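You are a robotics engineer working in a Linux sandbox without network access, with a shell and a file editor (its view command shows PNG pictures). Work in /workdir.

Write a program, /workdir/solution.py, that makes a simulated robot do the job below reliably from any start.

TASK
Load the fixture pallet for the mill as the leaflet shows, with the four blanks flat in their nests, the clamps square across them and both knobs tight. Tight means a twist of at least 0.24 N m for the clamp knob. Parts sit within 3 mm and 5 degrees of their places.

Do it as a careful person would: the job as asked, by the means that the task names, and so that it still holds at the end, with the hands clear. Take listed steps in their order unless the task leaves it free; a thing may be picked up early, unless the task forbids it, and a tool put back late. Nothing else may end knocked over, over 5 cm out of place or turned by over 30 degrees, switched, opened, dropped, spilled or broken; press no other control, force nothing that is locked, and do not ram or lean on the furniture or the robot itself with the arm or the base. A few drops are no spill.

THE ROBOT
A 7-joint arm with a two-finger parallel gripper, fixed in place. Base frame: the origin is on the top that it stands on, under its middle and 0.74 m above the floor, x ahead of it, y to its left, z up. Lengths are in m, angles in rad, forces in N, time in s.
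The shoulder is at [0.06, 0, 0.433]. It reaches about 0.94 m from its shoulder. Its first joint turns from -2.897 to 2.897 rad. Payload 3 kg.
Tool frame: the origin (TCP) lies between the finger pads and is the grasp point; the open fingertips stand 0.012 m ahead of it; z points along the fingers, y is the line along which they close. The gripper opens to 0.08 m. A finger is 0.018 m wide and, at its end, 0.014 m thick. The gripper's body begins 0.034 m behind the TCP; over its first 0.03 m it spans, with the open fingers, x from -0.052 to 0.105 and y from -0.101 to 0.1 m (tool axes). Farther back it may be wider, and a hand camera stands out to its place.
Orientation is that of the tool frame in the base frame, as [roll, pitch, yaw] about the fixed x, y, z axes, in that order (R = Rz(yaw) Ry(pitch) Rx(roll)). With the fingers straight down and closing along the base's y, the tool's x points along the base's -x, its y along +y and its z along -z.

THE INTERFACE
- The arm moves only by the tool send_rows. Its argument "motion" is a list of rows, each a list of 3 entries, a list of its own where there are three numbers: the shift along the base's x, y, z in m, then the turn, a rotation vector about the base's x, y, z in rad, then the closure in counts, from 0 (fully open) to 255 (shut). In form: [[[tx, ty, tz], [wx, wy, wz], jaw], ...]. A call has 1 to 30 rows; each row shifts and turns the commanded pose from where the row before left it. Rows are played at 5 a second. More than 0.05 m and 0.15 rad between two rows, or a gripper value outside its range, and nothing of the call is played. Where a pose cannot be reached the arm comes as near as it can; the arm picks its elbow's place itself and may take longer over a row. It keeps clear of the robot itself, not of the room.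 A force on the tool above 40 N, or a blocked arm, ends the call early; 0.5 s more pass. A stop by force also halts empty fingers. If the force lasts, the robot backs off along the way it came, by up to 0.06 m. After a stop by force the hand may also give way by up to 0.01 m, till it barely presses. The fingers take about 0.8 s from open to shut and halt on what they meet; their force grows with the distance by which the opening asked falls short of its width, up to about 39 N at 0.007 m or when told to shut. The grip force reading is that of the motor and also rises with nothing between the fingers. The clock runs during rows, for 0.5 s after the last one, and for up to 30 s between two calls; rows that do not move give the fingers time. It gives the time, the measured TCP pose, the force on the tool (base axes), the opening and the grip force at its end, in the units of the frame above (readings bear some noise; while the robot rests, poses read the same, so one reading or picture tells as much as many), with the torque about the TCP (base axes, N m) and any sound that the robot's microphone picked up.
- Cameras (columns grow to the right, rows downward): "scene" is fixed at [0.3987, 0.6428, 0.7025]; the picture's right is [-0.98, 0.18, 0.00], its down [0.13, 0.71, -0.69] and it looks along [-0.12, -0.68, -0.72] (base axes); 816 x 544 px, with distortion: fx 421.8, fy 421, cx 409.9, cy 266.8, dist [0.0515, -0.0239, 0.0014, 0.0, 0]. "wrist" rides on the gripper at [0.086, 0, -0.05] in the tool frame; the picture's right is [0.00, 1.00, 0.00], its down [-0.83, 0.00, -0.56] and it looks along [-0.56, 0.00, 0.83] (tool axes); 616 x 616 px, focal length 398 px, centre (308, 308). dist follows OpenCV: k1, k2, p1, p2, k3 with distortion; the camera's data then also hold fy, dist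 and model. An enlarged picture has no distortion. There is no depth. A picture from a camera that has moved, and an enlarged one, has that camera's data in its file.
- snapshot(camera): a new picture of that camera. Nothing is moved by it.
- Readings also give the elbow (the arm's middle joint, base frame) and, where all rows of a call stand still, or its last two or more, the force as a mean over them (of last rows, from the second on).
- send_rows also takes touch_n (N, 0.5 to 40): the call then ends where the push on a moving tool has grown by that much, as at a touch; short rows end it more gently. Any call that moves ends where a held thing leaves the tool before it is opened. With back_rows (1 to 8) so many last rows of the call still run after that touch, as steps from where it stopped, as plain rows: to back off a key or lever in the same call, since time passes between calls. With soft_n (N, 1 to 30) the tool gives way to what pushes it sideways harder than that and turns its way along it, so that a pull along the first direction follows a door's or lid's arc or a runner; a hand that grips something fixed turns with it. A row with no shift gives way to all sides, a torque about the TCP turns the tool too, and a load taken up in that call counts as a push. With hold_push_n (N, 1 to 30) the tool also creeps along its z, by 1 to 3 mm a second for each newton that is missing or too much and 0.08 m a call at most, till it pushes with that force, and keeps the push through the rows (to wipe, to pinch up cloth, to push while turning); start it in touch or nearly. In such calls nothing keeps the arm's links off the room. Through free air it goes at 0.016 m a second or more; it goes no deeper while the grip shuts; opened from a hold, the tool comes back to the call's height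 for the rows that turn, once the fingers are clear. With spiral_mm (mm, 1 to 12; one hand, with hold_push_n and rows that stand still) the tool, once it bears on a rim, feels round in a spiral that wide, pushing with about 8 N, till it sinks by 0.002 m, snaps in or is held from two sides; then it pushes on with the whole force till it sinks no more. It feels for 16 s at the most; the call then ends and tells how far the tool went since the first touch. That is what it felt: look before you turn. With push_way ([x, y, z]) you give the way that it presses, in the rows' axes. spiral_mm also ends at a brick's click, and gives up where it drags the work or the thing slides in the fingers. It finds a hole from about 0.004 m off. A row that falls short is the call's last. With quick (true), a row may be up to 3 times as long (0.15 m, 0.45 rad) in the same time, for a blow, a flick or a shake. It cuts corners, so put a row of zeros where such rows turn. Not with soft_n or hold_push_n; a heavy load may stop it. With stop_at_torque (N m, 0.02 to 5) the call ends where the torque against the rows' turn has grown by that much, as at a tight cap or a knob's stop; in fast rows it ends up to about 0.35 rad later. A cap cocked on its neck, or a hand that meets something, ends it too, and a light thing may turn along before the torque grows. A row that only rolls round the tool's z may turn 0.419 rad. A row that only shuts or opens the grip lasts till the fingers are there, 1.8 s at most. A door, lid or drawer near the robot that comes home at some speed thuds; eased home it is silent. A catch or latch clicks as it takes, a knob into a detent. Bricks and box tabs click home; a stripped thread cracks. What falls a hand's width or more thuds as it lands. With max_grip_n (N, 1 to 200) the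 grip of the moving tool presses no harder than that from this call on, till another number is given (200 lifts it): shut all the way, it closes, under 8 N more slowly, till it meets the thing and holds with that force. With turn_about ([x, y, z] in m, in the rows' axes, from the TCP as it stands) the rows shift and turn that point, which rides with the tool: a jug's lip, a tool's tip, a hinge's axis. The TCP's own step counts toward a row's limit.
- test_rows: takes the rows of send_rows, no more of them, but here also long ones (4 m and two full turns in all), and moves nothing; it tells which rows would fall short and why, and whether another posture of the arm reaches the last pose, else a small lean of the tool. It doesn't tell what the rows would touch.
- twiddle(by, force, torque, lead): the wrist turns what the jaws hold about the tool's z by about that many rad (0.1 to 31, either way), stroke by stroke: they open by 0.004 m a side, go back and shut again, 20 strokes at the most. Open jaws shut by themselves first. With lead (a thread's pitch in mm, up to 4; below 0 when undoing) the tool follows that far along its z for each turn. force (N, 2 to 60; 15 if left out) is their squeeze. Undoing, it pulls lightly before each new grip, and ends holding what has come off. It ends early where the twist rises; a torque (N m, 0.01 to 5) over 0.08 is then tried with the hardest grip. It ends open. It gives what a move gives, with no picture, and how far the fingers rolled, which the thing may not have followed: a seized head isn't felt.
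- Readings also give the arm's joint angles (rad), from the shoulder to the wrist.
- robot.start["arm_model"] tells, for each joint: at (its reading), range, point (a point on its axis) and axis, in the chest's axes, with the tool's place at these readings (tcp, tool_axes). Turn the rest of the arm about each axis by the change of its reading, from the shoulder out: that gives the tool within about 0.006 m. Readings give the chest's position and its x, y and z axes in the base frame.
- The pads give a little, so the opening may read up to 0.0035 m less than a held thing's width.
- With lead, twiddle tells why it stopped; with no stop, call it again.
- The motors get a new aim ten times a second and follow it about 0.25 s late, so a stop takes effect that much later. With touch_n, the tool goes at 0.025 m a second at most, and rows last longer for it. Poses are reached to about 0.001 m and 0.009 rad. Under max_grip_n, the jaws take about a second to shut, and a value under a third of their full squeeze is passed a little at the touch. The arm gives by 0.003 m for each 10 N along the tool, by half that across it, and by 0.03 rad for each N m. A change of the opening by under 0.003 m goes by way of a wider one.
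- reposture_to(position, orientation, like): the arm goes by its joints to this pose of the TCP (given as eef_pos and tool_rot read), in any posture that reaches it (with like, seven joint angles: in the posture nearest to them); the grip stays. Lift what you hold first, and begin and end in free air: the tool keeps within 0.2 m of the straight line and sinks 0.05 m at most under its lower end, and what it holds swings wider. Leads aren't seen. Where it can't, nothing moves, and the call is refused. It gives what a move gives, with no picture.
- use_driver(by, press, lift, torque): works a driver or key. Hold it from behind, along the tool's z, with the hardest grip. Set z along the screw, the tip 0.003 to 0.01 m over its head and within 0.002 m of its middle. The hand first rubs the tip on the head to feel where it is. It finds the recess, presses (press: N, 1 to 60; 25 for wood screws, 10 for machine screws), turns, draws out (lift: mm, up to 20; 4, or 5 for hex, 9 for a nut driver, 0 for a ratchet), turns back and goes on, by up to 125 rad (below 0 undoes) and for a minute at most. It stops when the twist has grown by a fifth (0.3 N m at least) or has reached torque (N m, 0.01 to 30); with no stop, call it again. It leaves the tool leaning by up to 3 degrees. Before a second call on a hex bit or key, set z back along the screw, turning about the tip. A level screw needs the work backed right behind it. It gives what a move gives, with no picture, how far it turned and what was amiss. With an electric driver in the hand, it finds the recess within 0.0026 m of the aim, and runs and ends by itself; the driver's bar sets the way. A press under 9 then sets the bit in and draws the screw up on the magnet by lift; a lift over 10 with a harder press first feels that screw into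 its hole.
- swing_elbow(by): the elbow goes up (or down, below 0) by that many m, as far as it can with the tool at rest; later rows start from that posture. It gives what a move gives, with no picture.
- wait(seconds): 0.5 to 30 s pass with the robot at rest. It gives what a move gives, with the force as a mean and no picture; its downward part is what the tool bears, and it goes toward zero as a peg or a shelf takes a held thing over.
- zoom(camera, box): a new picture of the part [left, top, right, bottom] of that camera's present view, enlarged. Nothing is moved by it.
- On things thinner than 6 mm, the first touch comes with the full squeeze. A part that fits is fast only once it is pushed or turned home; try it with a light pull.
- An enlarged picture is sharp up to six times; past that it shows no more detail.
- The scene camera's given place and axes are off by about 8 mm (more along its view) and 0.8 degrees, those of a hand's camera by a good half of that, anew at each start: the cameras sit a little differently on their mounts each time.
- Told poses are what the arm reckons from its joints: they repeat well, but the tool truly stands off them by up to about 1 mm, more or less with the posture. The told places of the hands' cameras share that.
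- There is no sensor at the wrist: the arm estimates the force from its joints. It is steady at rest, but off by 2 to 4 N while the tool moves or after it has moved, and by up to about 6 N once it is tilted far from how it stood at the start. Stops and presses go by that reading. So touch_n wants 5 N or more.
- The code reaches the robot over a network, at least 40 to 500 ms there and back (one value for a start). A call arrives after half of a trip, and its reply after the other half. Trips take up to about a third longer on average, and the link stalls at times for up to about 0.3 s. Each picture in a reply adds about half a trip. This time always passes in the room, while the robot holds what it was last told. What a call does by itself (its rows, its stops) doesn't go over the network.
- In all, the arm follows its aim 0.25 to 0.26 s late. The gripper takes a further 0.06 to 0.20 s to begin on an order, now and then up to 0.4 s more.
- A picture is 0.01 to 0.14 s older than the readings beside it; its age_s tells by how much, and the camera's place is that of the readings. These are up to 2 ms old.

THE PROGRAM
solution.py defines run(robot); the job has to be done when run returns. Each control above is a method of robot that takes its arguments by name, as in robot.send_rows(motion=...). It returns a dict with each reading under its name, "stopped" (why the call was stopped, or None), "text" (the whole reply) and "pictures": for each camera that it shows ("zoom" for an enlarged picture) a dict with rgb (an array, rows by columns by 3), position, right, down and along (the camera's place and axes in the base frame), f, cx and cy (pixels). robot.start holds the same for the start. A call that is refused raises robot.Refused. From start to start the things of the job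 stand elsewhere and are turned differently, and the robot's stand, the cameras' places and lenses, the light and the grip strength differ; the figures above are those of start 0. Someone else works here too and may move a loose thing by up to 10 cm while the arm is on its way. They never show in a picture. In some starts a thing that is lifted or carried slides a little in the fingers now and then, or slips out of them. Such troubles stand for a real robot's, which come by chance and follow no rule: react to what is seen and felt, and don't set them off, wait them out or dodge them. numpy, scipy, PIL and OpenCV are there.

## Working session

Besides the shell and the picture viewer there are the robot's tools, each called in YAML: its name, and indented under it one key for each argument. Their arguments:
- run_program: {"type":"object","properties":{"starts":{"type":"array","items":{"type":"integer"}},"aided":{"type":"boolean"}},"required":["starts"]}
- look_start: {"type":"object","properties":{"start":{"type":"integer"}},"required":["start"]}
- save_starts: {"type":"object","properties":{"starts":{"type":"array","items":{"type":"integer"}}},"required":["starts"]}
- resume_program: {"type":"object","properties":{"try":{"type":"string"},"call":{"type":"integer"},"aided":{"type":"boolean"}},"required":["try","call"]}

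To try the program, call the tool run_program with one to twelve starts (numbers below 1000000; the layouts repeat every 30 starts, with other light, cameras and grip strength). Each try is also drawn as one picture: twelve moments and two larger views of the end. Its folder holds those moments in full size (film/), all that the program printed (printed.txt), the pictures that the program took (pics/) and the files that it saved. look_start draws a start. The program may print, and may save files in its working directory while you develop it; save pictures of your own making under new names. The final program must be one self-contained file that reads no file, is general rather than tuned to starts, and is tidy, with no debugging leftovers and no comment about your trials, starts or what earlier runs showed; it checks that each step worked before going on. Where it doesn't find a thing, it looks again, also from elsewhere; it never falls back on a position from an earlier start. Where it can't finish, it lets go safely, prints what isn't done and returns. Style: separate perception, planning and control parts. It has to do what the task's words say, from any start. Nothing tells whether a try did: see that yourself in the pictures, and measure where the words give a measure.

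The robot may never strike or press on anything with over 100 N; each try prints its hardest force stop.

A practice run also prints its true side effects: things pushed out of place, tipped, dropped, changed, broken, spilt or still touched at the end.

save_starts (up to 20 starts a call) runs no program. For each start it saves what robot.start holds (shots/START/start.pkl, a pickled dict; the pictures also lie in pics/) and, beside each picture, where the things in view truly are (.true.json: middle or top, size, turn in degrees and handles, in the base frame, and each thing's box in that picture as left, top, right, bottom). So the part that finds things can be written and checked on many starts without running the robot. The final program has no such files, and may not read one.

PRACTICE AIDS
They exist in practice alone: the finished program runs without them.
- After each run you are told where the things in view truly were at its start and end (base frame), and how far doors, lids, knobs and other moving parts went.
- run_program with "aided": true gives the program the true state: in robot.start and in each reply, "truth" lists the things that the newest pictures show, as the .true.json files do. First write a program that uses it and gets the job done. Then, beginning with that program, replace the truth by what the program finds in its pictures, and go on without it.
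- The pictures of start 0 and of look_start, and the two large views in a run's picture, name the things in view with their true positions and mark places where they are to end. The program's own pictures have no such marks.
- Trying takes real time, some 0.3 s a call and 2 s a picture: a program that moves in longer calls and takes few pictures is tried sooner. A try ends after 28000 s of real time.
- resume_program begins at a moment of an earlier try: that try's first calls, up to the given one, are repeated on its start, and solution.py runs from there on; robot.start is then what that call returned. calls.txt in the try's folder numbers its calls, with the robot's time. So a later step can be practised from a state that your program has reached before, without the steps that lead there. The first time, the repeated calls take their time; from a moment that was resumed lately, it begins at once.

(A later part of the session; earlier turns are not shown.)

```bash
cd /workdir; cp runs/044_start20/solution.py solution.py; cat dev/p1_geometry.py
```

```text
"""Loads the fixture pallet as its leaflet shows.

Dowel pins, nest bars, setting post, blanks, clamps, collars and knobs go on in that order.
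The file has five parts: geometry, perception, planning, control and the job itself.
Poses are 4 x 4 matrices in the base frame; a part's origin is the middle of its underside.
"""
from collections import Counter
from dataclasses import dataclass, field, replace
from functools import cache, cached_property
from itertools import islice, product

import cv2
import numpy as np
from scipy.optimize import least_squares
from scipy.spatial.transform import Rotation

# ======================================================================================
# Geometry: poses, and the shapes of the hand and the parts
# ======================================================================================

MM = 0.001
DEG = np.pi / 180
UP = np.array([0.0, 0.0, 1.0])


def pose_of(position=(0, 0, 0), turn=(0, 0, 0)):
    """The pose with that position and rotation vector."""
    pose = np.eye(4)
    pose[:3, :3] = Rotation.from_rotvec(turn).as_matrix()
    pose[:3, 3] = position
    return pose


def level_pose(x, y, z, yaw=0.0):
    return pose_of((x, y, z), (0, 0, yaw))


def shifted(pose, shift):
    """The pose moved along the base axes."""
    return pose_of(shift) @ pose


def apply(pose, points):
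    return np.asarray(points) @ pose[:3, :3].T + pose[:3, 3]


def inverse(pose):
    return np.linalg.inv(pose)


def turn_between(start, end):
    """The rotation vector, in the base axes, that takes one orientation to the other."""
    return Rotation.from_matrix(end[:3, :3] @ start[:3, :3].T).as_rotvec()


def yaw_of(pose):
    return np.arctan2(pose[1, 0], pose[0, 0])


def lean_of(pose):
    """The angle between a part's own z and the vertical."""
    return np.arccos(np.clip(pose[2, 2], -1, 1))


def wrap(angle, period=2 * np.pi):
    return (angle + period / 2) % period - period / 2


def apart(first, second):
    """The level distance between two poses."""
    return np.linalg.norm(first[:2, 3] - second[:2, 3])


def alike(pose, period):
    """The poses in which a part that is the same after each such turn (0 if round) looks as in this one."""
    return [pose @ level_pose(0, 0, 0, turn) for turn in np.arange(0, 2 * np.pi - 1e-6, period or 15 * DEG)]


def block(x, y, z):
    """A box, as pose and half sizes, from three ranges in mm."""
    low, high = np.sort(np.array([x, y, z], float), axis=1).T * MM
    return pose_of((low + high) / 2), (high - low) / 2


def placed(pose, boxes):
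    return [(pose @ centre, half) for centre, half in boxes]


def box_distance(box, points):
    """How far the points are outside the box (below zero inside)."""
    centre, half = box
    excess = np.abs((points - centre[:3, 3]) @ centre[:3, :3]) - half
    return np.linalg.norm(np.maximum(excess, 0), axis=1) + np.minimum(excess.max(axis=1), 0)


def box_hides(box, eye, points):
    """Which of the points lie behind the box, seen from the eye."""
    centre, half = box
    start = (eye - centre[:3, 3]) @ centre[:3, :3]
    rays = (points - eye) @ centre[:3, :3] + 1e-12
    first, second = (-half - start) / rays, (half - start) / rays
    enters, leaves = np.minimum(first, second).max(axis=1), np.maximum(first, second).min(axis=1)
    return (enters < leaves) & (leaves > 0) & ((1 - enters) * np.linalg.norm(rays, axis=1) > 1.5 * MM)


def skin(boxes, spacing):
    """Points spread over the faces of the boxes."""
    points = []
    for centre, half in boxes:
        grid = np.array(list(product(*[np.linspace(-h, h, int(2 * h / spacing) + 2) for h in half])))
        points.append(apply(centre, grid[(np.abs(np.abs(grid) - half) < 1e-9).any(axis=1)]))
    return np.vstack(points)


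def filling(boxes):
    """Points spread through the insides of the boxes."""
    grid = np.array(list(product((-0.75, -0.25, 0.25, 0.75), repeat=3)))
    return np.vstack([apply(centre, grid * half) for centre, half in boxes])


def ground_heights(boxes, level, points):
    """The height of the topmost level box under each point, or else that of the bench. Pegs do not count."""
    heights = np.full(len(points), level)
    low, high = points.min(axis=0), points.max(axis=0)
    for centre, half in boxes:
        if (centre[2, 2] > 0.999 and half[:2].max() > 6 * MM
                and np.linalg.norm((centre[:3, 3] - (low + high) / 2)[:2]) < np.linalg.norm(half + (high - low) / 2)):
            over = (np.abs((points - centre[:3, 3]) @ centre[:3, :2]) < half[:2]).all(axis=1)
            heights[over] = np.maximum(heights[over], centre[2, 3] + half[2])
    return heights


def drum(diameter, z):
    """Boxes that together fill an upright cylinder."""
    centre, half = block((-diameter / 2, diameter / 2), (-diameter * 0.21, diameter * 0.21), z)
    return [(centre @ level_pose(0, 0, 0, k * np.pi / 4), half) for k in range(4)]


# An edge is an array of samples: point, tangent, and the normals of the two faces that meet there.

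def line(start, end, side=UP, other=UP, step=3.0):
    start, end = np.array(start, float), np.array(end, float)
    length = np.linalg.norm(end - start)
    count = max(3, int(length / step))
    points = start + np.outer((np.arange(count) + 0.5) / count, end - start)
    rest = np.tile(np.r_[(end - start) / length, side, other], (count, 1))
    return np.c_[points * MM, rest]


def circle(radius, z, x=0.0, y=0.0, faces=(0, 1), count=32):
    """`faces` is the normal, as (outward, upward), of the face that must be seen for it to show."""
    angle = (np.arange(count) + 0.5) * 2 * np.pi / count
    outward = np.c_[np.cos(angle), np.sin(angle), np.zeros(count)]
    normals = faces[0] * outward + faces[1] * UP
    return np.c_[(np.array([x, y, z]) + radius * outward) * MM, np.cross(UP, outward), normals, normals]


def outline(length, width, z, corner=0.0, step=3.0):
    """The edges of a block's top, or of its underside if z is 0."""
    x, y, face = length / 2, width / 2, UP if z else -UP
    return [edge for sign in (-1, 1) for edge in (
        line((corner - x, sign * y, z), (x - corner, sign * y, z), (0, sign, 0), face, step),
        line((sign * x, corner - y, z), (sign * x, y - corner, z), (sign, 0, 0), face, min(step, 1.5)))]


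def uprights(length, width, height):
    """The edges at a block's four corners."""
    return [line((x, y, 1), (x, y, height - 1), (0, np.sign(y), 0), (0, np.sign(y), 0), 2)
            for x, y in product((-length / 2, length / 2), (-width / 2, width / 2))]


def bore(radius, z, x=0.0, y=0.0, chamfer=1.0):
    """The two rims of a chamfered hole in a block's top, or in its underside if z is 0."""
    face = 1 if z else -1
    return [circle(radius + chamfer, z, x, y, (0, face)), circle(radius, z - face * chamfer, x, y, (-1, face))]


def rim(radius, z, face, count=32):
    """The edge between a cylinder's flank and its top (face 1) or underside (face -1)."""
    edge = circle(radius, z, faces=(1, 0), count=count)
    edge[:, 9:] = face * UP
    return edge


def round_body(radius, height, chamfer):
    return [circle(radius - chamfer, height), circle(radius, height - chamfer, faces=(1, 1)),
            circle(radius - chamfer, 0, faces=(0, -1)), rim(radius, chamfer, -1)]


@dataclass(eq=False)
class Kind:
    """A kind of thing: its size in mm, and what the camera and the hand can meet of it."""
    name: str
    size: tuple
    colour: str
    edges: list
    posts: list = field(default_factory=list)    # upright cylinders: x, y, radius, from z, to z
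    boxes: list = None
    period: float = np.pi                        # the turn after which it is alike; 0 if round
    toppled: list = field(default_factory=list)  # the kinds that it becomes when it has fallen over

    def __post_init__(self):
        length, width, height = self.size
        self.edges = np.vstack(self.edges)
        self.length, self.width, self.height = np.array(self.size) * MM
        self.upright, self.frame, self.rolls = self, np.eye(4), False
        if self.boxes is None and self.period:
            self.boxes = [block((-length / 2, length / 2), (-width / 2, width / 2), (0, height))]
        elif self.boxes is None:
            self.boxes = drum(width, (0, height))

    def topple(self, axis, period, edges=(), posts=()):
        """The kind as it lies after a quarter turn about that axis, with what more it shows then.

        Its `frame` is the upright part's pose in it; a push along its `way_back` makes it the `righted` kind again.
        """
        turn = pose_of(turn=np.array(axis) * np.pi / 2)
        size = np.abs(turn[:3, :3] @ self.size)
        fall = pose_of(size[2] / 2 * MM * UP) @ turn @ pose_of(-self.height / 2 * UP)
        kind = Kind(self.name, size, self.colour, [self.edges, *edges], [*self.posts, *posts],
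                    placed(fall, self.boxes), period)
        kind.upright, kind.frame, kind.rolls = self.upright, fall @ self.frame, not self.period
        kind.righted, kind.way_back = self, np.cross(UP, axis)
        self.upright.toppled.append(kind)
        return kind

    def centre_at(self, pose):
        return apply(pose, self.height / 2 * UP)

    @property
    def waist(self):
        """The height of the outline that is seen from above."""
        return self.height / 2 if self.rolls else self.height


HOLE_X, HOLE_Y = 130.0, 72.5        # the pallet's corner holes, mm
STUD_X, STUD_TOP = 69.0, 76.0
NEST_X = (-98.0, -40.0, 40.0, 98.0)
RIB_WIDTH = 41.2 * MM               # of a nest bar, between its two inner nests
CORNERS = [(x * HOLE_X, y * HOLE_Y) for y in (1, -1) for x in (1, -1)]
RACK_X = (-60.0, -20.0, 20.0, 60.0)
LEAFLET_WIDTH, LEAFLET_LEAN = 0.42, 30 * DEG
RACK_FLOOR, TRAY_FLOOR = 5 * MM, 12 * MM


def nest_bar_edges():
    """The nests open toward -y."""
    front, back = (0, -1, 0), (0, 1, 0)
    edges = [line((-119, 12.5, 18), (119, 12.5, 18), back)] + outline(282, 25, 0, 3, step=5) + uprights(282, 25, 12)
    for sign in (-1, 1):
        edges += bore(5.2, 12, sign * HOLE_X, chamfer=0.8) + bore(5.2, 0, sign * HOLE_X, chamfer=0.8)
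        edges.append(line((sign * 141, -10, 12), (sign * 141, 10, 12), (sign, 0, 0), step=1.5))
        edges += [line((sign * 123, y, 12), (sign * 138, y, 12), (0, np.sign(y), 0)) for y in (-12.5, 12.5)]
    for x in NEST_X:
        edges.append(line((x - 20, 4.9, 18), (x + 20, 4.9, 18), front))
        edges.append(line((x - 18, -12.5, 12), (x + 18, -12.5, 12), front))
        for side in (-1, 1):
            inward = (-side, 0, 0)
            edges.append(line((x + side * 21.1, -10, 18), (x + side * 21.1, 4, 18), step=1.5))
            edges.append(line((x + side * 19.4, -11, 12), (x + side * 19.4, 2, 12), inward, inward, 1.5))
    return edges


PALLET = Kind('pallet', (300, 190, 20), 'grey',
              outline(300, 190, 20, 10, step=4) + outline(300, 190, 0, 10, step=12)
              + bore(12.3, 20) + [edge for x, y in CORNERS for edge in bore(5.2, 20, x, y)],
              posts=[(x, 0, 3.9, 22, STUD_TOP - 2) for x in (-STUD_X, STUD_X)],
              boxes=[block((-150, 150), (-95, 95), (0, 20))]
              + [block((x - 4, x + 4), (-4, 4), (20, STUD_TOP)) for x in (-STUD_X, STUD_X)])
RACK = Kind('pin rack', (152, 32, 14), 'dark',
            outline(152, 32, 14, 5) + outline(152, 32, 0, 5))
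PIN = Kind('dowel pin', (10, 10, 28), 'steel', round_body(5, 28, 1), [(0, 0, 5, 2, 26)], period=0)
NEST_BAR = Kind('nest bar', (282, 25, 18), 'blue', nest_bar_edges(), period=2 * np.pi,
                boxes=[block((-141, 141), (-12.5, 12.5), (0, 12)), block((-120, 120), (3, 12.5), (12, 18))]
                + [block(x, (-12.5, 3), (12, 18)) for x in ((-20.5, 20.5), (59.5, 78.5), (-59.5, -78.5))])
POST = Kind('setting post', (24, 24, 38), 'yellow', round_body(12, 38, 1), [(0, 0, 12, 2, 36)], period=0)
BLANK = Kind('blank', (150, 38, 12), 'grey', outline(150, 38, 12, 1) + outline(150, 38, 0, 1))
CLAMP = Kind('bridge clamp', (80, 24, 14), 'red',
             outline(80, 24, 14, 4, step=2) + outline(80, 24, 0, 4) + bore(4.3, 14) + bore(4.3, 0))
COLLAR = Kind('thrust collar', (22, 22, 10), 'grey', round_body(11, 10, 0.7) + bore(4.3, 10) + bore(4.3, 0),
              [(0, 0, 11, 1, 9)], period=0)
KNOB = Kind('clamp knob', (35, 35, 22), 'dark',
            [rim(17.4, 22, 1, count=64), circle(17.7, 8, faces=(1, 0))] + bore(4.3, 22, chamfer=0.7),
            [(0, 0, 17.7, 9, 21)], drum(35, (8, 22)) + [block((-7, 7), (-7, 7), (0, 8))], period=0)

TRAY = Kind('tray', (187, 257, 12), 'yellow', outline(187, 257, 12, 2),
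            boxes=[block((-93.5, 93.5), (-130, 130), (0, 12))]
            + [block((x - 2, x + 2), (y + side - 2, y + side + 2), (12, 22))
               for x, y, side in product((-58.5, 58.5), (-96, -32, 32, 96), (-22.5, 22.5))])

LYING_PIN, LYING_POST, COLLAR_ON_EDGE = (kind.topple((0, 1, 0), np.pi) for kind in (PIN, POST, COLLAR))
BLANK_ON_EDGE, CLAMP_ON_EDGE = (kind.topple((1, 0, 0), np.pi) for kind in (BLANK, CLAMP))
KNOB_ON_EDGE = KNOB.topple((0, 1, 0), 2 * np.pi, [circle(17.4, 8, faces=(0, -1), count=48), *round_body(8, 8, 0.3)[2:],
                                                  *bore(4, 0, chamfer=0.5)], [(0, 0, 8, 0.5, 6)])
KNOB_ON_HEAD = KNOB_ON_EDGE.topple((0, 1, 0), 0)
BAR_ON_FRONT, BAR_ON_BACK = (NEST_BAR.topple((sign, 0, 0), 2 * np.pi) for sign in (1, -1))
BAR_ON_TOP = BAR_ON_FRONT.topple((1, 0, 0), 2 * np.pi)

# The hand, in the tool frame. The camera's mount is refined from pictures of the pallet.
FINGERTIP, FINGER_WIDTH = 12 * MM, 18 * MM
NOMINAL_MOUNT = pose_of((0.086, 0, -0.05), (0, -np.arctan2(0.562, 0.827), 0)) @ level_pose(0, 0, 0, np.pi / 2)
HAND_BODY = [block((-21, 21), (-101, 101), (-105, -34)), block((-52, -21), (-17, 17), (-90, -45)),
             block((70, 105), (-17, 17), (-90, -58)), block((-48, 48), (-48, 48), (-165, -105)),
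             block((-60, 60), (-60, 60), (-300, -165))]
PLATFORM = block((-250, 150), (-132, 218), (68, 100))
COLUMN = block((-60, 190), (-130, 130), (100, 560))         # the arm's own first links
SHOULDER = np.array([0.06, 0.0, 0.433])


def finger_boxes(opening):
    gap = opening / MM / 2
    return [box for side in (-1, 1) for box in (
        block((-9, 9), (side * gap, side * (gap + 14)), (-8, 12)),
        block((-10, 10), (side * (gap + 5), side * (gap + 20)), (-16, -8)),
        block((-11, 11), (side * (gap + 5), side * (gap + 26)), (-36, -16)))]
```

```bash
cd /workdir; sed -n 1,330p dev/p2_perception.py
```

```text
# ======================================================================================
# Perception: colours give a first guess, the edges of a part's shape give its pose
# ======================================================================================

def ramp(value, low, high):
    return np.clip((value - low) / (high - low), 0, 1).astype(np.float32)


class Camera:
    """What is known of the wrist camera: its mount on the hand and how it renders the mat."""

    def __init__(self):
        self.mount = NOMINAL_MOUNT
        self.mat = None

    def learn_mat(self, views):
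        hues = np.vstack([view.hues[::4, ::4].reshape(-1, 3) for view in views])
        green = (hues[:, 0] > 0.07) & (np.abs(hues[:, 1]) < 0.35)
        self.mat = np.median(hues[green, :2], axis=0) if green.any() else np.array([0.15, 0.0])


class View:
    """One picture of the wrist camera, with the hand's pose at that time."""

    def __init__(self, camera, picture, tool, opening):
        self.camera, self.tool = camera, tool
        self.focal, self.centre = picture['f'], np.array([picture['cx'], picture['cy']]) - 0.5
        self.rgb = picture['rgb']
        self.extent = np.array(self.rgb.shape[1::-1])
        self.fingers = [(centre, half + 0.7 * MM) for centre, half in placed(tool, finger_boxes(opening))]
        self.tones = np.log(self.rgb.astype(np.float32) + 16)
        red, green, blue = cv2.split(cv2.GaussianBlur(self.tones, (0, 0), 0.8))
        self.hues = cv2.merge([green - (red + blue) / 2, red - blue, (red + green + blue) / 3])
        self._slopes, self._colours = {}, None

    @property
    def eye(self):
        return self.tool @ self.camera.mount

    def project(self, points, eye=None):
        local = apply(inverse(self.eye if eye is None else eye), points)
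        return self.centre + self.focal * local[:, :2] / np.maximum(local[:, 2:], 1e-3)

    def shows(self, points, hiders=(), border=4):
        pixels = self.project(points)
        shown = ((pixels > border) & (pixels < self.extent - 1 - border)).all(axis=1)
        for box in [*self.fingers, *hiders]:
            shown[shown] = ~box_hides(box, self.eye[:3, 3], points[shown])
        return shown

    def frames(self, kind, pose):
        """Whether all of a part at that pose is in the picture; of the pallet, most will do."""
        return self.shows(apply(pose @ kind.frame, kind.edges[:, :3])).mean() > (0.7 if kind is PALLET else 0.95)

    def pixel_size(self, point):
        return np.linalg.norm(point - self.eye[:3, 3]) / self.focal

    def slopes(self, blur):
        """The squared gradient at each pixel, as a vector at twice the gradient's angle."""
        if blur not in self._slopes:
            smooth = cv2.GaussianBlur(self.tones, (0, 0), blur)
            dx, dy = (cv2.Sobel(smooth, cv2.CV_32F, *order, scale=blur / 8) for order in ((1, 0), (0, 1)))
            self._slopes[blur] = cv2.merge([(dx * dx - dy * dy).mean(axis=2), (2 * dx * dy).mean(axis=2)])
        return self._slopes[blur]

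    @cached_property
    def steepness(self):
        return np.sqrt(np.linalg.norm(self.slopes(1.0), axis=2))

    @cached_property
    def grain(self):
        """The contrast that noise and texture alone give."""
        return np.median(self.steepness)

    def contrast(self, pixels, normals, blur):
        """How strongly the picture changes across (rather than along) edges through those pixels."""
        slopes = cv2.remap(self.slopes(blur), pixels.astype(np.float32), None, cv2.INTER_LINEAR)
        nx, ny = normals[:, :1], normals[:, 1:]
        return np.sqrt(np.maximum(slopes[..., 0] * (nx * nx - ny * ny) + slopes[..., 1] * 2 * nx * ny, 0))

    def colour_map(self, colour):
        """From 0 to 1 for each pixel: how well it has that colour, judged against the green mat."""
        if self._colours is None:
            green, warm, light = cv2.split(self.hues)
            green, warm = green - self.camera.mat[0], warm - self.camera.mat[1]
            mat = ramp(green, -0.12, -0.07) * ramp(np.abs(warm), 0.3, 0.18)
            light = light - np.median(light[mat > 0.9] if (mat > 0.9).mean() > 0.02 else light)
            grey = ramp(green, -0.07, -0.12) * ramp(np.abs(warm - 0.03), 0.24, 0.14)
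            self._colours = {'mat': mat, 'grey': grey, 'steel': 1 - 0.2 * mat,
                             'dark': grey * ramp(light, 0.05, -0.15),
                             'white': grey * ramp(light, 0.1, 0.25),
                             'blue': ramp(warm, -0.25, -0.45),
                             'red': ramp(warm, 0.35, 0.55) * ramp(green, -0.28, -0.4),
                             'yellow': ramp(warm, 0.1, 0.22) * ramp(green, -0.3, -0.2)}
        return self._colours[colour]


def first_guesses(view, kind, floor, around, radius, most=8):
    """Level poses within the radius where the picture has the kind's colour in the kind's outline."""
    cell = np.clip(kind.width / 12, 1 * MM, 5 * MM)
    rim = np.clip(kind.width / 5, 4 * MM, 12 * MM)
    half = int((radius + kind.length / 2 + 2 * rim) / cell)
    x, y = np.meshgrid(*[np.arange(-half, half + 1) * cell] * 2)
    ground = np.c_[x.ravel() + around[0], y.ravel() + around[1], np.full(x.size, floor + kind.height)]
    pixels = view.project(ground).reshape(*x.shape, 2).astype(np.float32)
    shown = view.shows(ground, border=0).reshape(x.shape).astype(np.float32)
    match = cv2.remap(view.colour_map(kind.colour), pixels, None, cv2.INTER_LINEAR) * shown
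    reach = int(np.hypot(kind.length, kind.width) / 2 / cell + rim / cell) + 2
    u, v = np.meshgrid(*[np.arange(-reach, reach + 1) * cell] * 2)
    step = np.clip(kind.width / kind.length / 4, 1 * DEG, 3 * DEG)
    best, best_yaw = np.zeros(x.shape), np.zeros(x.shape)
    for yaw in np.arange(0, np.pi, step) if kind.period else [0.0]:
        along, across = u * np.cos(yaw) + v * np.sin(yaw), v * np.cos(yaw) - u * np.sin(yaw)
        outside = np.maximum(np.abs(along) - kind.length / 2, np.abs(across) - kind.width / 2)
        if not kind.period:
            outside = np.hypot(u, v) - kind.width / 2
        inner, outer = outside < 0, (outside > 0) & (outside < rim)
        kernel = (inner / inner.sum() - outer / outer.sum()).astype(np.float32)
        score = cv2.filter2D(match, -1, kernel, borderType=cv2.BORDER_CONSTANT)
        best_yaw[score > best] = yaw
        best = np.maximum(best, score)
    best[np.hypot(x, y) > radius] = 0
    guesses = []
    while len(guesses) < most and best.max() > 0.25:
        at = np.unravel_index(best.argmax(), best.shape)
        guess = level_pose(x[at] + around[0], y[at] + around[1], floor, best_yaw[at])
        guesses.append(guess)
        local = apply(inverse(guess), ground).reshape(*x.shape, 3)
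        best[(np.abs(local[..., 0]) < 0.7 * kind.length) & (np.abs(local[..., 1]) < 0.8 * kind.width)] = 0
    return guesses


def visible_edges(view, kind, pose, hiders):
    """The samples of the kind's edges that show: points in its own frame, and normals in the picture."""
    pose = pose @ kind.frame
    eye = apply(inverse(pose), view.eye[:3, 3])
    edges = [kind.edges]
    for x, y, radius, low, high in kind.posts:
        toward = eye[:2] / MM - (x, y)
        spread = np.arccos(min(1.0, radius / np.linalg.norm(toward)))
        for angle in np.arctan2(toward[1], toward[0]) + np.array([-spread, spread]):
            foot = (x + radius * np.cos(angle), y + radius * np.sin(angle))
            edges.append(line((*foot, low), (*foot, high), (*toward, 0), (*toward, 0), step=1.5))
    edges = np.vstack(edges)
    sight = eye - edges[:, :3]
    sight /= np.linalg.norm(sight, axis=1, keepdims=True)
    facing = np.maximum((sight * edges[:, 6:9]).sum(axis=1), (sight * edges[:, 9:]).sum(axis=1)) > 0.1
    edges = edges[facing & (np.abs((sight * edges[:, 3:6]).sum(axis=1)) < 0.97)]
    edges = edges[view.shows(apply(pose, edges[:, :3]), hiders)]
    points = edges[:, :3]
    along = view.project(apply(pose, points + 0.1 * MM * edges[:, 3:6])) - view.project(apply(pose, points))
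    along /= np.linalg.norm(along, axis=1, keepdims=True) + 1e-12
    return apply(kind.frame, points), along[:, ::-1] * (-1, 1)


def pixel_shifts(view, pose, points):
    """How the points move in the picture for each of the six small moves of the part in its own frame."""
    pixels = view.project(apply(pose, points))
    moved = [view.project(apply(pose @ pose_of(move[:3], move[3:]), points)) for move in np.eye(6) * 1e-5]
    return pixels, (np.stack(moved, axis=2) - pixels[..., None]) / 1e-5


def telling(normals, shifts):
    """Each edge sample's share in what fixes the part along its x, and along its y."""
    ways = shifts[:, :, :2] / np.linalg.norm(shifts[:, :, :2], axis=1, keepdims=True).clip(1e-9)
    shares = np.einsum('ij,ijk->ik', normals, ways) ** 2
    return shares / (shares.sum(axis=0) + 1)


SEEN = 0.38             # the least support at which a part counts as seen where it is expected,
FOUND = 0.48            # anywhere else,
SURE = 0.7              # and beyond doubt
CLOSE = 0.015           # the radius of a close search


def edge_weight(contrast):
    """From 0 to 1: how much an edge of that contrast counts."""
    return contrast / (contrast + 0.03)


def search(view, kind, pose, span, hiders, blur):
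    """The pose within the span (six half widths) at which the kind's edges lie best on the picture's."""
    points, normals = visible_edges(view, kind, pose, hiders)
    if len(points) < 12:
        return pose
    pixels, shifts = pixel_shifts(view, pose, points)
    pace = np.sqrt((shifts ** 2).sum(axis=1).mean(axis=0))
    counts = np.where(span > 0, np.ceil(span * pace / blur), 0).astype(int)
    while np.prod(2 * counts + 1) > 8000:
        counts[counts.argmax()] -= 1
    moves = np.array(list(product(*[np.linspace(-s, s, 2 * n + 1) if n else [0] for s, n in zip(span, counts)])))
    tried = pixels[:, None] + np.einsum('ijk,mk->imj', shifts, moves)
    score = edge_weight(view.contrast(tried, normals, blur)).mean(axis=0)
    score -= 0.01 * ((moves / np.maximum(span, 1e-9)) ** 2).sum(axis=1)
    move = moves[score.argmax()]
    return pose @ pose_of(move[:3], move[3:])


def match_edges(view, kind, pose, hiders, window):
    """For each visible edge sample the nearest edge in the picture: points, normals, pixels, weights."""
    points, normals = visible_edges(view, kind, pose, hiders)
    if len(points) == 0:
        return points, normals, normals, np.zeros(0)
    pixels = view.project(apply(pose, points))
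    offsets = np.arange(-window - 0.5, window + 0.6, 0.5)
    profile = view.contrast(pixels[:, None] + offsets[:, None] * normals[:, None], normals, 1.0)
    before, here, after = profile[:, :-2], profile[:, 1:-1], profile[:, 2:]
    ridge = np.where((here >= before) & (here > after), edge_weight(here), 0)
    at = np.arange(len(points)), (ridge * np.exp(-(offsets[1:-1] / window) ** 2)).argmax(axis=1)
    bend = np.minimum(before[at] - 2 * here[at] + after[at], -1e-9)
    offset = offsets[1:-1][at[1]] + 0.25 * np.clip((before[at] - after[at]) / bend, -1, 1)
    weights = np.where(here[at] > min(0.006, 3 * view.grain), ridge[at], 0)
    return points, normals, pixels + offset[:, None] * normals, weights


def pixels_at(view, poses, points):
    """Where each of a part's points is in the picture, for each of its poses."""
    moved = (poses[:, :3, :3] @ points.T).transpose(2, 0, 1) + poses[:, :3, 3]
    return view.project(moved.reshape(-1, 3)).reshape(len(points), -1, 2).astype(np.float32)


def sheen(view, middle, poses, hiders):
    """For poses of a lying pin near the middle one: how well streaks of light run along it and end with it."""
    across = np.cross((1, 0, 0), apply(inverse(middle), view.eye[:3, 3]))
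    axis = np.array([(x, 0, 5) for x in (-20, 20, *range(-11, 12, 2))]) * MM
    rows = [axis + side * MM * across / np.linalg.norm(across) for side in np.linspace(-4, 4, 7)]
    rows = [row for row in rows if view.shows(apply(middle, row[2:]) + 2 * MM * UP, hiders).mean() > 0.7]
    if len(rows) < 3:
        return np.full(len(poses), 0.5)
    light = cv2.remap(view.hues, pixels_at(view, poses, np.vstack(rows)), None, cv2.INTER_LINEAR)[..., 2]
    beyond, along = np.split(light.reshape(len(rows), -1, len(poses)), [2], axis=1)
    streaks = along.mean(axis=1, keepdims=True)
    contrast, change = streaks[:, 0].var(axis=0), ((beyond - streaks) ** 2).mean(axis=0).min(axis=0)
    return contrast / (along.var(axis=(0, 1)) + 0.1 ** 2) * ramp(change / (contrast + 1e-6), 0.05, 0.5)


@dataclass
class Fit:
    pose: np.ndarray
    support: float      # from 0 to 1: how well the picture bears out the edges, lengthwise and across
    samples: int


def fit_pose(view, kind, guess, span, slack=None, hiders=()):
    """Fits a kind's pose to a picture.

    `span` is searched by steps; `slack` is how far the polishing may then stray from the guess.
    Both give six figures for the part's own x, y, z (mm) and the turns about them (degrees).
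    """
    units = np.array([MM] * 3 + [DEG] * 3)
    slack = np.array(span if slack is None else slack) * units
    span = np.array(span) * units
    pixel = view.pixel_size(guess[:3, 3])
    pose = guess
    if span[:3].max() > 8 * pixel:
        pose = search(view, kind, pose, span, hiders, 2.0)
        span = np.minimum(span, np.r_[[4 * pixel] * 3, [8 * pixel / kind.length] * 3])
    pose = search(view, kind, pose, span, hiders, 1.0)
    stiffness = np.diag(1 / np.maximum(slack, 1e-7) ** 2)
    for window in (2.5, 2.0, 1.5, 1.5):
        points, normals, found, weights = match_edges(view, kind, pose, hiders, window)
        if len(points) < 12:
            return Fit(guess, 0.0, len(points))
        pixels, shifts = pixel_shifts(view, pose, points)
        rows, misses = np.einsum('ij,ijk->ik', normals, shifts), ((found - pixels) * normals).sum(axis=1)
        strayed = inverse(guess) @ pose
        strayed = np.r_[strayed[:3, 3], turn_between(np.eye(4), strayed)]
        move = np.zeros(6)
        for _ in range(4):
            trust = weights / (1 + ((misses - rows @ move) / 0.6) ** 2)
            move = np.linalg.solve(rows.T @ (rows * trust[:, None]) + stiffness,
                                   rows.T @ (trust * misses) - stiffness @ strayed)
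        pose = pose @ pose_of(move[:3], move[3:])
    agree = (weights > edge_weight(3 * view.grain)) & (np.abs(misses - rows @ move) < 1.4)
    support = (agree @ telling(normals, shifts)).min()
    if kind is LYING_PIN:       # its flanks mirror the ground, so that its outline is faint
        support = support ** 0.4 * sheen(view, pose, pose[None], hiders)[0]
    return Fit(pose, support, len(points))


def share_at(view, colour, points, hiders=()):
    """How well the points that show have the colour, on average."""
    points = points[view.shows(points, hiders)]
    if len(points) < 10:
        return 0.0
    columns, rows = np.rint(view.project(points)).astype(int).T
    return view.colour_map(colour)[rows, columns].mean()


def top_share(view, kind, pose, hiders=()):
    """How much of the top of a part at that pose has the part's colour."""
    grid = np.array(list(product(np.linspace(-0.42, 0.42, 15), np.linspace(-0.42, 0.42, 9))))
    if not kind.period:
        grid = grid[(np.hypot(*grid.T) < 0.4) & (np.hypot(*grid.T) > 0.2)]
    return share_at(view, kind.colour, apply(pose, np.c_[grid * (kind.length, kind.width),
                                                         np.full(len(grid), kind.waist)]), hiders)


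def ground_share(view, kind, pose, colour):
    """How much of the ground just round a part at that pose has the colour."""
    length, width = kind.size[0] + 14, kind.size[1] + 14
    ring = np.vstack(outline(length, width, 0)) if kind.period else circle(width / 2, 0)
    return share_at(view, colour, apply(pose, ring[:, :3]), placed(pose, kind.boxes))


def fit_level(view, kind, guess, reach, hiders=()):
    """Fits a part that stands level at a known height, up to `reach` mm from the guess."""
    turn = min(8.0, 2 * reach * MM / kind.length / DEG) if kind.period else 0
    flips = (0, np.pi) if kind.period > np.pi else (0,)
    fits = [fit_pose(view, kind, guess @ level_pose(0, 0, 0, flip), (reach, reach, 0, 0, 0, turn), hiders=hiders)
            for flip in flips]
    return max(fits, key=lambda fit: fit.support)


def find_parts(view, kind, floor, around, radius, ground='mat'):
    """The fits of all parts of a kind that stand on that ground within the radius, judged by colour too."""
    fits = [fit_level(view, kind, guess, 10) for guess in first_guesses(view, kind, floor, around, radius)]
    fits = [fit for fit in fits if view.frames(kind, fit.pose)]
    for fit in fits:
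        fit.support *= top_share(view, kind, fit.pose) * ground_share(view, kind, fit.pose, ground)
    return [fit for fit in fits if fit.support > FOUND]


def outline_guesses(view, kind, around, radius, most=8):
    """Level poses near that point's height at which all four sides of the kind's outline show, on any ground."""
    cell = np.clip(kind.width / 14, 0.8 * MM, 2 * MM)
    half = int((radius + kind.length / 2) / cell)
    u, v = np.meshgrid(*[np.arange(-half, half + 1) * cell] * 2)
    grid = np.stack([u, v, np.full(u.shape, kind.waist)], axis=2).reshape(-1, 3)
    sides = np.array([kind.length, kind.width]) / cell
```

```bash
cd /workdir; sed -n 330,621p dev/p2_perception.py
```

```text
    sides = np.array([kind.length, kind.width]) / cell
    straight = np.maximum(sides * (0.8 if kind.period else 0.5), 3).astype(int)
    step = np.clip(kind.width / kind.length / 5, 1 * DEG, 12 * DEG)
    peaks = []
    for yaw in np.arange(0, np.pi, step) if kind.period else (0, np.pi / 6, np.pi / 3):
        frame = level_pose(*around, yaw)
        pixels = view.project(apply(frame, grid)).reshape(*u.shape, 2).astype(np.float32)
        score = (0.3 + cv2.blur(cv2.remap(view.colour_map(kind.colour), pixels, None, cv2.INTER_LINEAR), straight)) ** 2
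        for axis, along in enumerate(pixels[(half + 1, half), (half, half + 1)] - pixels[half, half]):
            normal = along[None, ::-1] * (-1, 1) / np.linalg.norm(along)
            edges = edge_weight(view.contrast(pixels, normal.astype(np.float32), 1.0))
            edges = cv2.blur(edges, (1, straight[1]) if axis == 0 else (straight[0], 1))
            gaps = range(int(0.42 * sides[axis]), int(0.57 * sides[axis]) + 1)
            score = score * np.max([np.roll(edges, -gap, 1 - axis) * np.roll(edges, gap + odd, 1 - axis)
                                    for odd, gap in product((0, 1), gaps)], axis=0)
        score[np.hypot(u, v) > radius] = 0
        rows, columns = np.nonzero((score == cv2.dilate(score, np.ones((9, 9)))) & (score > 0))
        best = np.argsort(-score[rows, columns])[:3 * most]
        peaks += [(score[at], frame @ level_pose(u[at], v[at], 0)) for at in zip(rows[best], columns[best])]
    return distinct(kind, peaks, most)


def rest_heights(kind, turned, boxes, level, points):
    """The heights at which a level part, turned like that and lowered at each point, first meets known ground."""
    across = np.array([-0.9, -0.5, 0, 0.5, 0.9] if kind.rolls else [-0.7, 0, 0.7])
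    sag = kind.height / 2 * (1 - np.sqrt(1 - across ** 2)) * kind.rolls
    feet = apply(turned, [(x * kind.length, y * kind.width / 2, z) for x in (-0.35, 0.35) for y, z in zip(across, sag)])
    heights = ground_heights(boxes, level, (points[:, None] + feet).reshape(-1, 3)).reshape(len(points), -1)
    return (heights - feet[:, 2]).max(axis=1)


def sweep_guesses(views, kind, boxes, level, around, radius, most=6):
    """Level poses on the known ground at which a small part's edges show in all the pictures."""
    tile = min(0.04, 2 * radius)
    step = max(1 * MM, 2.2 * views[0].pixel_size(around))
    grid = np.array([(x, y, 0) for x, y in product(np.arange(-tile / 2, tile / 2, step), repeat=2)])
    count = int(radius / tile)
    peaks = []
    for x, y in product(np.arange(-count, count + 1) * tile, repeat=2):
        if np.hypot(x, y) <= radius:
            points = grid + around + (x, y, 0)
            points[:, 2] = ground_heights(boxes, level, points)
            for turned in alike(np.eye(4), 0)[:max(1, round(kind.period / (15 * DEG)))]:
                bridging = np.c_[points[:, :2], rest_heights(kind, turned, boxes, level, points)]
                places = np.vstack([points, bridging[bridging[:, 2] > points[:, 2] + 3 * MM]])
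                poses = np.tile(turned, (len(places), 1, 1))
                poses[:, :3, 3] = places
                score = edge_scores(views, kind, shifted(turned, np.median(points, axis=0)), poses, 1.5)
                peaks.append((score.max(), poses[score.argmax()]))
    return distinct(kind, [peak for peak in peaks if not overlaps(kind, peak[1], boxes)], most)


def distinct(kind, peaks, most):
    """The poses of the highest peaks, but for those that stand for the same part as a higher one."""
    poses = []
    for _, pose in sorted(peaks, key=lambda peak: -peak[0]):
        if len(poses) < most and not any(
                (np.abs(apply(inverse(other), pose[:3, 3])[:2]) < (0.3 * kind.length, 0.5 * kind.width)).all()
                for other in poses):
            poses.append(pose)
    return poses


def overlaps(kind, pose, boxes):
    """Whether much of a part at that pose would be inside the boxes."""
    points = apply(pose, filling(kind.boxes))
    near = [box for box in boxes if box_distance(box, points[:1])[0] < 1.5 * max(kind.size) * MM]
    return bool(near) and np.mean(np.min([box_distance(box, points) for box in near], axis=0) < 0) > 0.3


def edge_scores(views, kind, middle, poses, blur, hiders=()):
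    """For poses that differ little from the middle one: how well the kind's edges and colour lie on the pictures."""
    score = np.ones(len(poses))
    for view in views:
        points, normals = visible_edges(view, kind, middle, hiders)
        if len(points) <= 12:
            score *= 0.02
            continue
        points, normals = (samples[::1 + len(points) // 110] for samples in (points, normals))
        weights = edge_weight(view.contrast(pixels_at(view, poses, points), normals, blur))
        score *= (weights.T @ telling(normals, pixel_shifts(view, middle, points)[1])).prod(axis=1)
        if kind is LYING_PIN:
            share = sheen(view, middle, poses, hiders)
        else:
            inside = pixels_at(view, poses, filling(kind.boxes[:1])[::3])
            share = cv2.remap(view.colour_map(kind.colour), inside, None, cv2.INTER_LINEAR).mean(axis=0)
        score *= (0.2 + 0.8 * share) ** 2
    return score ** (0.5 / len(views))


def fit_jointly(views, kind, guess, hiders, free):
    """Fits a part to several pictures, by trying many poses ever closer round the best so far.

    If `free`, it may lean, and lie nearer or farther along the first picture's line of sight; else it stays level.
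    """
    random = np.random.default_rng(0)
    centre = pose_of(kind.waist * UP)
    sight = apply(guess, kind.waist * UP) - views[0].eye[:3, 3]
    sight *= free * (0.035 if kind.period else 0.012) / np.linalg.norm(sight)
    roll = 0 if kind.rolls else 18 * DEG if kind.period else 10 * DEG
    spread = np.array([max(1.2 * MM, kind.length / 60), 1.2 * MM, free * 1.2 * MM, free * roll,
                       free * min(10 * DEG, 0.022 / kind.length), 3 * MM / kind.length if kind.period else 0])
    best = guess[None] @ centre
    for scale, blur, count in ((1, 2.0, 2500), (0.6, 2.0, 700), (0.4, 2.0, 500), (0.3, 1.0, 500),
                               (0.2, 1.0, 400), (0.12, 1.0, 300), (0.07, 1.0, 300))[::1 if free else 2]:
        count //= 1 if free else 3
        moves = random.normal(size=(count, 6)) * spread * np.r_[[scale ** 0.7] * 3, scale, scale, scale ** 0.7]
        steps = np.tile(np.eye(4), (count, 1, 1))
        steps[:, :3, :3], steps[:, :3, 3] = Rotation.from_rotvec(moves[:, 3:]).as_matrix(), moves[:, :3]
        poses = best[random.integers(len(best), size=count)] @ steps
        poses[:, :3, 3] += np.outer(random.uniform(-1, 1, count), sight) * scale ** 4
        poses = np.concatenate([best, poses])
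        score = edge_scores(views, kind, best[0] @ inverse(centre), poses @ inverse(centre), blur,
                            hiders if scale < 0.5 or not free else ())
        best = poses[np.argsort(0.1 * (1 - poses[:, 2, 2]) - score)[:count // 60]]
    return best[0] @ inverse(centre)


def support_in(views, kind, pose, hiders):
    """How well the pictures together bear out a part at that pose, by its edges and its colour."""
    tight = (0.6, 0.6, 0, 0, 0, 0)
    fits = [(fit_pose(view, kind, pose, tight, hiders=hiders), view) for view in views]
    marks = np.array([(fit.support, top_share(view, kind, pose, hiders)) for fit, view in fits if fit.samples > 30])
    if len(marks) < 2:
        return 0.0
    return (marks[:, 0].min() + marks[:, 0].mean()) / 2 * min(1, 0.2 + 1.2 * marks[:, 1].mean())


@dataclass
class Sighting:
    kind: Kind
    pose: np.ndarray
    support: float

    @property
    def centre(self):
        return self.kind.centre_at(self.pose)


def leaning_guesses(kind, centre):
    """Poses of a small part with its middle at that point, leaning every way."""
    return [level_pose(*centre, yaw * DEG) @ pose_of(turn=(0, lean * DEG, 0)) @ pose_of(-kind.height / 2 * UP)
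            for yaw in range(0, 360, 45) for lean in ((30, -30) if kind.period > np.pi else (30,))]


def find_anyhow(views, kind, boxes, level, around, radius, likely, hints=()):
    """Sightings of a part round a point, however it lies and on whatever ground, the surest first.

    `boxes` are the things already known; `likely` are upright poses in which a hole or a stud may hold it;
    `hints` are sightings in earlier pictures.
    """
    def near(lie, pose):
        return [box for box in boxes if box_distance(box, pose[None, :3, 3])[0] < lie.length / 2 + 0.03]

    def note(lie, pose, doubt):
        sightings.append(Sighting(lie, pose, support_in(views, lie, pose, boxes) - doubt))

    def sight(lie, guesses):
        for guess in guesses:
            others = near(lie, guess)
            leaning = fit_jointly(views, lie, guess, others, free=True)
            flat = laid_level(lie, leaning, others, level) if kind.period or lean_of(guess) > 1 * DEG else guess
            flat = fit_jointly(views, lie, flat, others, free=False)
            for pose, doubt in ((leaning, 0.05 + 0.1 * lean_of(leaning)), (flat, 0)):
                if can_lie(lie, pose, others, level):
                    note(lie, pose, doubt)

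    sightings = []
    for pose in likely:
        note(kind, fit_jointly(views, kind, pose, near(kind, pose), free=False), -0.03)
    for hint in hints:
        sight(hint.kind, [hint.pose])
    for lie in (kind, *kind.toppled):
        if kind.period:
            guesses = outline_guesses(views[0], lie, around, radius, 8 if kind is BLANK else 3)
            if kind is NEST_BAR:
                guesses = [turned for guess in guesses for turned in alike(guess, np.pi)]
            sight(lie, guesses)
        else:
            sight(lie, sweep_guesses(views, lie, boxes, level, around, radius, 6 if radius > CLOSE else 2))
    if not kind.period and radius <= CLOSE and all(sighting.support < SURE for sighting in sightings):
        for lie in (kind, *kind.toppled):
            sight(lie, leaning_guesses(lie, around))
    best = []
    for sighting in sorted(sightings, key=lambda sighting: -sighting.support):
        if all(np.linalg.norm(sighting.centre - other.centre) > 0.025 for other in best):
            best.append(sighting)
    return best


def laid_level(kind, pose, boxes, level):
    """The pose set level on the known ground."""
    centre = kind.centre_at(pose)
    return level_pose(*centre[:2], ground_heights(boxes, level, centre[None])[0], yaw_of(pose))


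def can_lie(kind, pose, boxes, level):
    """Whether a part could be at that pose: not sunk into the bench or another thing, nor leaning steeply."""
    return (lean_of(pose) < 50 * DEG and apply(pose, filling(kind.boxes))[:, 2].min() > level - 1 * MM
            and not overlaps(kind, pose, boxes))


def find_pins(views, rack):
    """The poses of the pins that stand in the rack."""
    hiders = placed(rack, RACK.boxes)
    for hole in (rack @ pose_of((x * MM, 0, RACK_FLOOR)) for x in RACK_X):
        seeing = [view for view in views if view.frames(PIN, hole)]
        if len(seeing) > 1:
            pose = fit_jointly(seeing, PIN, hole, hiders, free=False)
            if support_in(seeing, PIN, pose, hiders) > FOUND:
                yield pose


def bare_mat(view, level):
    """Points of the bench that the picture shows, and how far the bare mat extends round each."""
    cell = 5 * MM
    x, y = np.meshgrid(*[np.arange(-0.4, 0.4, cell)] * 2)
    points = np.c_[x.ravel() + view.eye[0, 3], y.ravel() + view.eye[1, 3], np.full(x.size, level)]
    pixels = view.project(points).reshape(*x.shape, 2).astype(np.float32)
    plain = cv2.erode(view.colour_map('mat') * (view.steepness < 8 * view.grain), np.ones((5, 5)))
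    bare = view.shows(points).reshape(x.shape) & (cv2.remap(plain, pixels, None, cv2.INTER_LINEAR) > 0.5)
    return points, cv2.distanceTransform(bare.astype(np.uint8), cv2.DIST_L2, 5).ravel() * cell


def fit_pallet(view, guess):
    """Fits the pallet to a picture whose camera may sit well off its nominal place."""
    slack = (12, 12, 12, 1, 1, 3)
    fits = [fit_pose(view, PALLET, shifted(guess, rise * MM * UP), (12, 12, 0, 0, 0, 3), slack)
            for rise in (0, 12, -12)]
    return fit_pose(view, PALLET, max(fits, key=lambda fit: fit.support).pose, (3, 3, 9, 0, 0, 0.5), slack)


def find_pallet(view):
    """The fits of the pallet in a picture from high above."""
    fits = [fit_pallet(view, guess) for guess in first_guesses(view, PALLET, 0, view.eye[:2, 3], 0.4, 3)]
    return [fit for fit in fits
            if view.frames(PALLET, fit.pose) and fit.support * top_share(view, PALLET, fit.pose) > SURE]


def calibrate(camera, views, pallet):
    """Finds the camera's true mount and the pallet's pose together. Returns the pose and the misfit in pixels."""
    prior = np.array([6 * MM, 6 * MM, 10 * MM] + [0.6 * DEG] * 3 + [0.1, 0.1, 3 * MM, 0.05 * DEG, 0.05 * DEG, 1.0])
    start = pallet
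    change = np.zeros(12)

    def misses(trial):
        mount, pose = NOMINAL_MOUNT @ pose_of(trial[:3], trial[3:6]), start @ pose_of(trial[6:9], trial[9:])
        return np.concatenate([((view.project(apply(pose, points), view.tool @ mount) - found) * normals).sum(axis=1)
                               * np.sqrt(weights) for view, (points, normals, found, weights) in zip(views, matches)])

    for _ in range(2):
        matches = [match_edges(view, PALLET, fit_pallet(view, pallet).pose, (), 1.5) for view in views]
        change = least_squares(lambda trial: np.r_[misses(trial), trial / prior], change, x_scale=prior,
                               loss='soft_l1', f_scale=0.5).x
        camera.mount = NOMINAL_MOUNT @ pose_of(change[:3], change[3:6])
        pallet = start @ pose_of(change[6:9], change[9:])
    return level_pose(*pallet[:3, 3], yaw_of(pallet)), np.sqrt(np.mean(misses(change) ** 2))


def find_leaflet(views, pallet):
    """Boxes for the standing leaflet and the wall behind it. Its foot is a straight white edge near the pallet."""
    bearings, ranges = np.arange(0, 360, 1.0) * DEG, np.arange(0.1, 0.38, 2 * MM)
    ground = np.stack([np.outer(np.cos(bearings), ranges), np.outer(np.sin(bearings), ranges),
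                       np.zeros((len(bearings), len(ranges)))], axis=2) + pallet[:3, 3]
    foot = []
    for view in views:
        pixels = view.project(ground.reshape(-1, 3)).reshape(len(bearings), -1, 2).astype(np.float32)
        shown = view.shows(ground.reshape(-1, 3)).reshape(len(bearings), -1)
        mat, white = (shown & (cv2.remap(view.colour_map(colour), pixels, None, cv2.INTER_LINEAR) > 0.5)
                      for colour in ('mat', 'white'))
        step = mat[:, :-14] & mat[:, 4:-10] & white[:, 9:-5] & white[:, 11:-3] & white[:, 14:]
        foot += [ground[row, step[row].argmax() + 8, :2] for row in np.flatnonzero(step.any(axis=1))]
    foot = np.array(foot).reshape(-1, 2)
    best, yaw = foot[:0], 0.0
    for angle in np.arange(0, 360, 1.0) * DEG:
        depth = (foot - pallet[:2, 3]) @ (-np.sin(angle), np.cos(angle))
        for level in np.arange(0.1, 0.32, 3 * MM):
            near = np.abs(depth - level) < 4 * MM
            if near.sum() > len(best):
                best, yaw = foot[near], angle
    if len(best) < 25:
        return []
    frame = level_pose(*best.mean(axis=0), 0, yaw)
    along = np.sort((best - frame[:2, 3]) @ frame[:2, 0])
    along = max(np.split(along, np.flatnonzero(np.diff(along) > 0.03) + 1), key=len)
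    unseen = max(0.0, LEAFLET_WIDTH - np.ptp(along)) + 3 * MM
    sheet = block(((along.min() - unseen) / MM, (along.max() + unseen) / MM), (-7, 150), (0, 305))
    side = np.sign(apply(inverse(pallet), frame[:3, 3])[1])
    wall = block((-900, 900), (side * 430, side * 600), (0, 900))
    return placed(frame @ pose_of(turn=(-LEAFLET_LEAN, 0, 0)), [sheet]) + placed(pallet, [wall])
```

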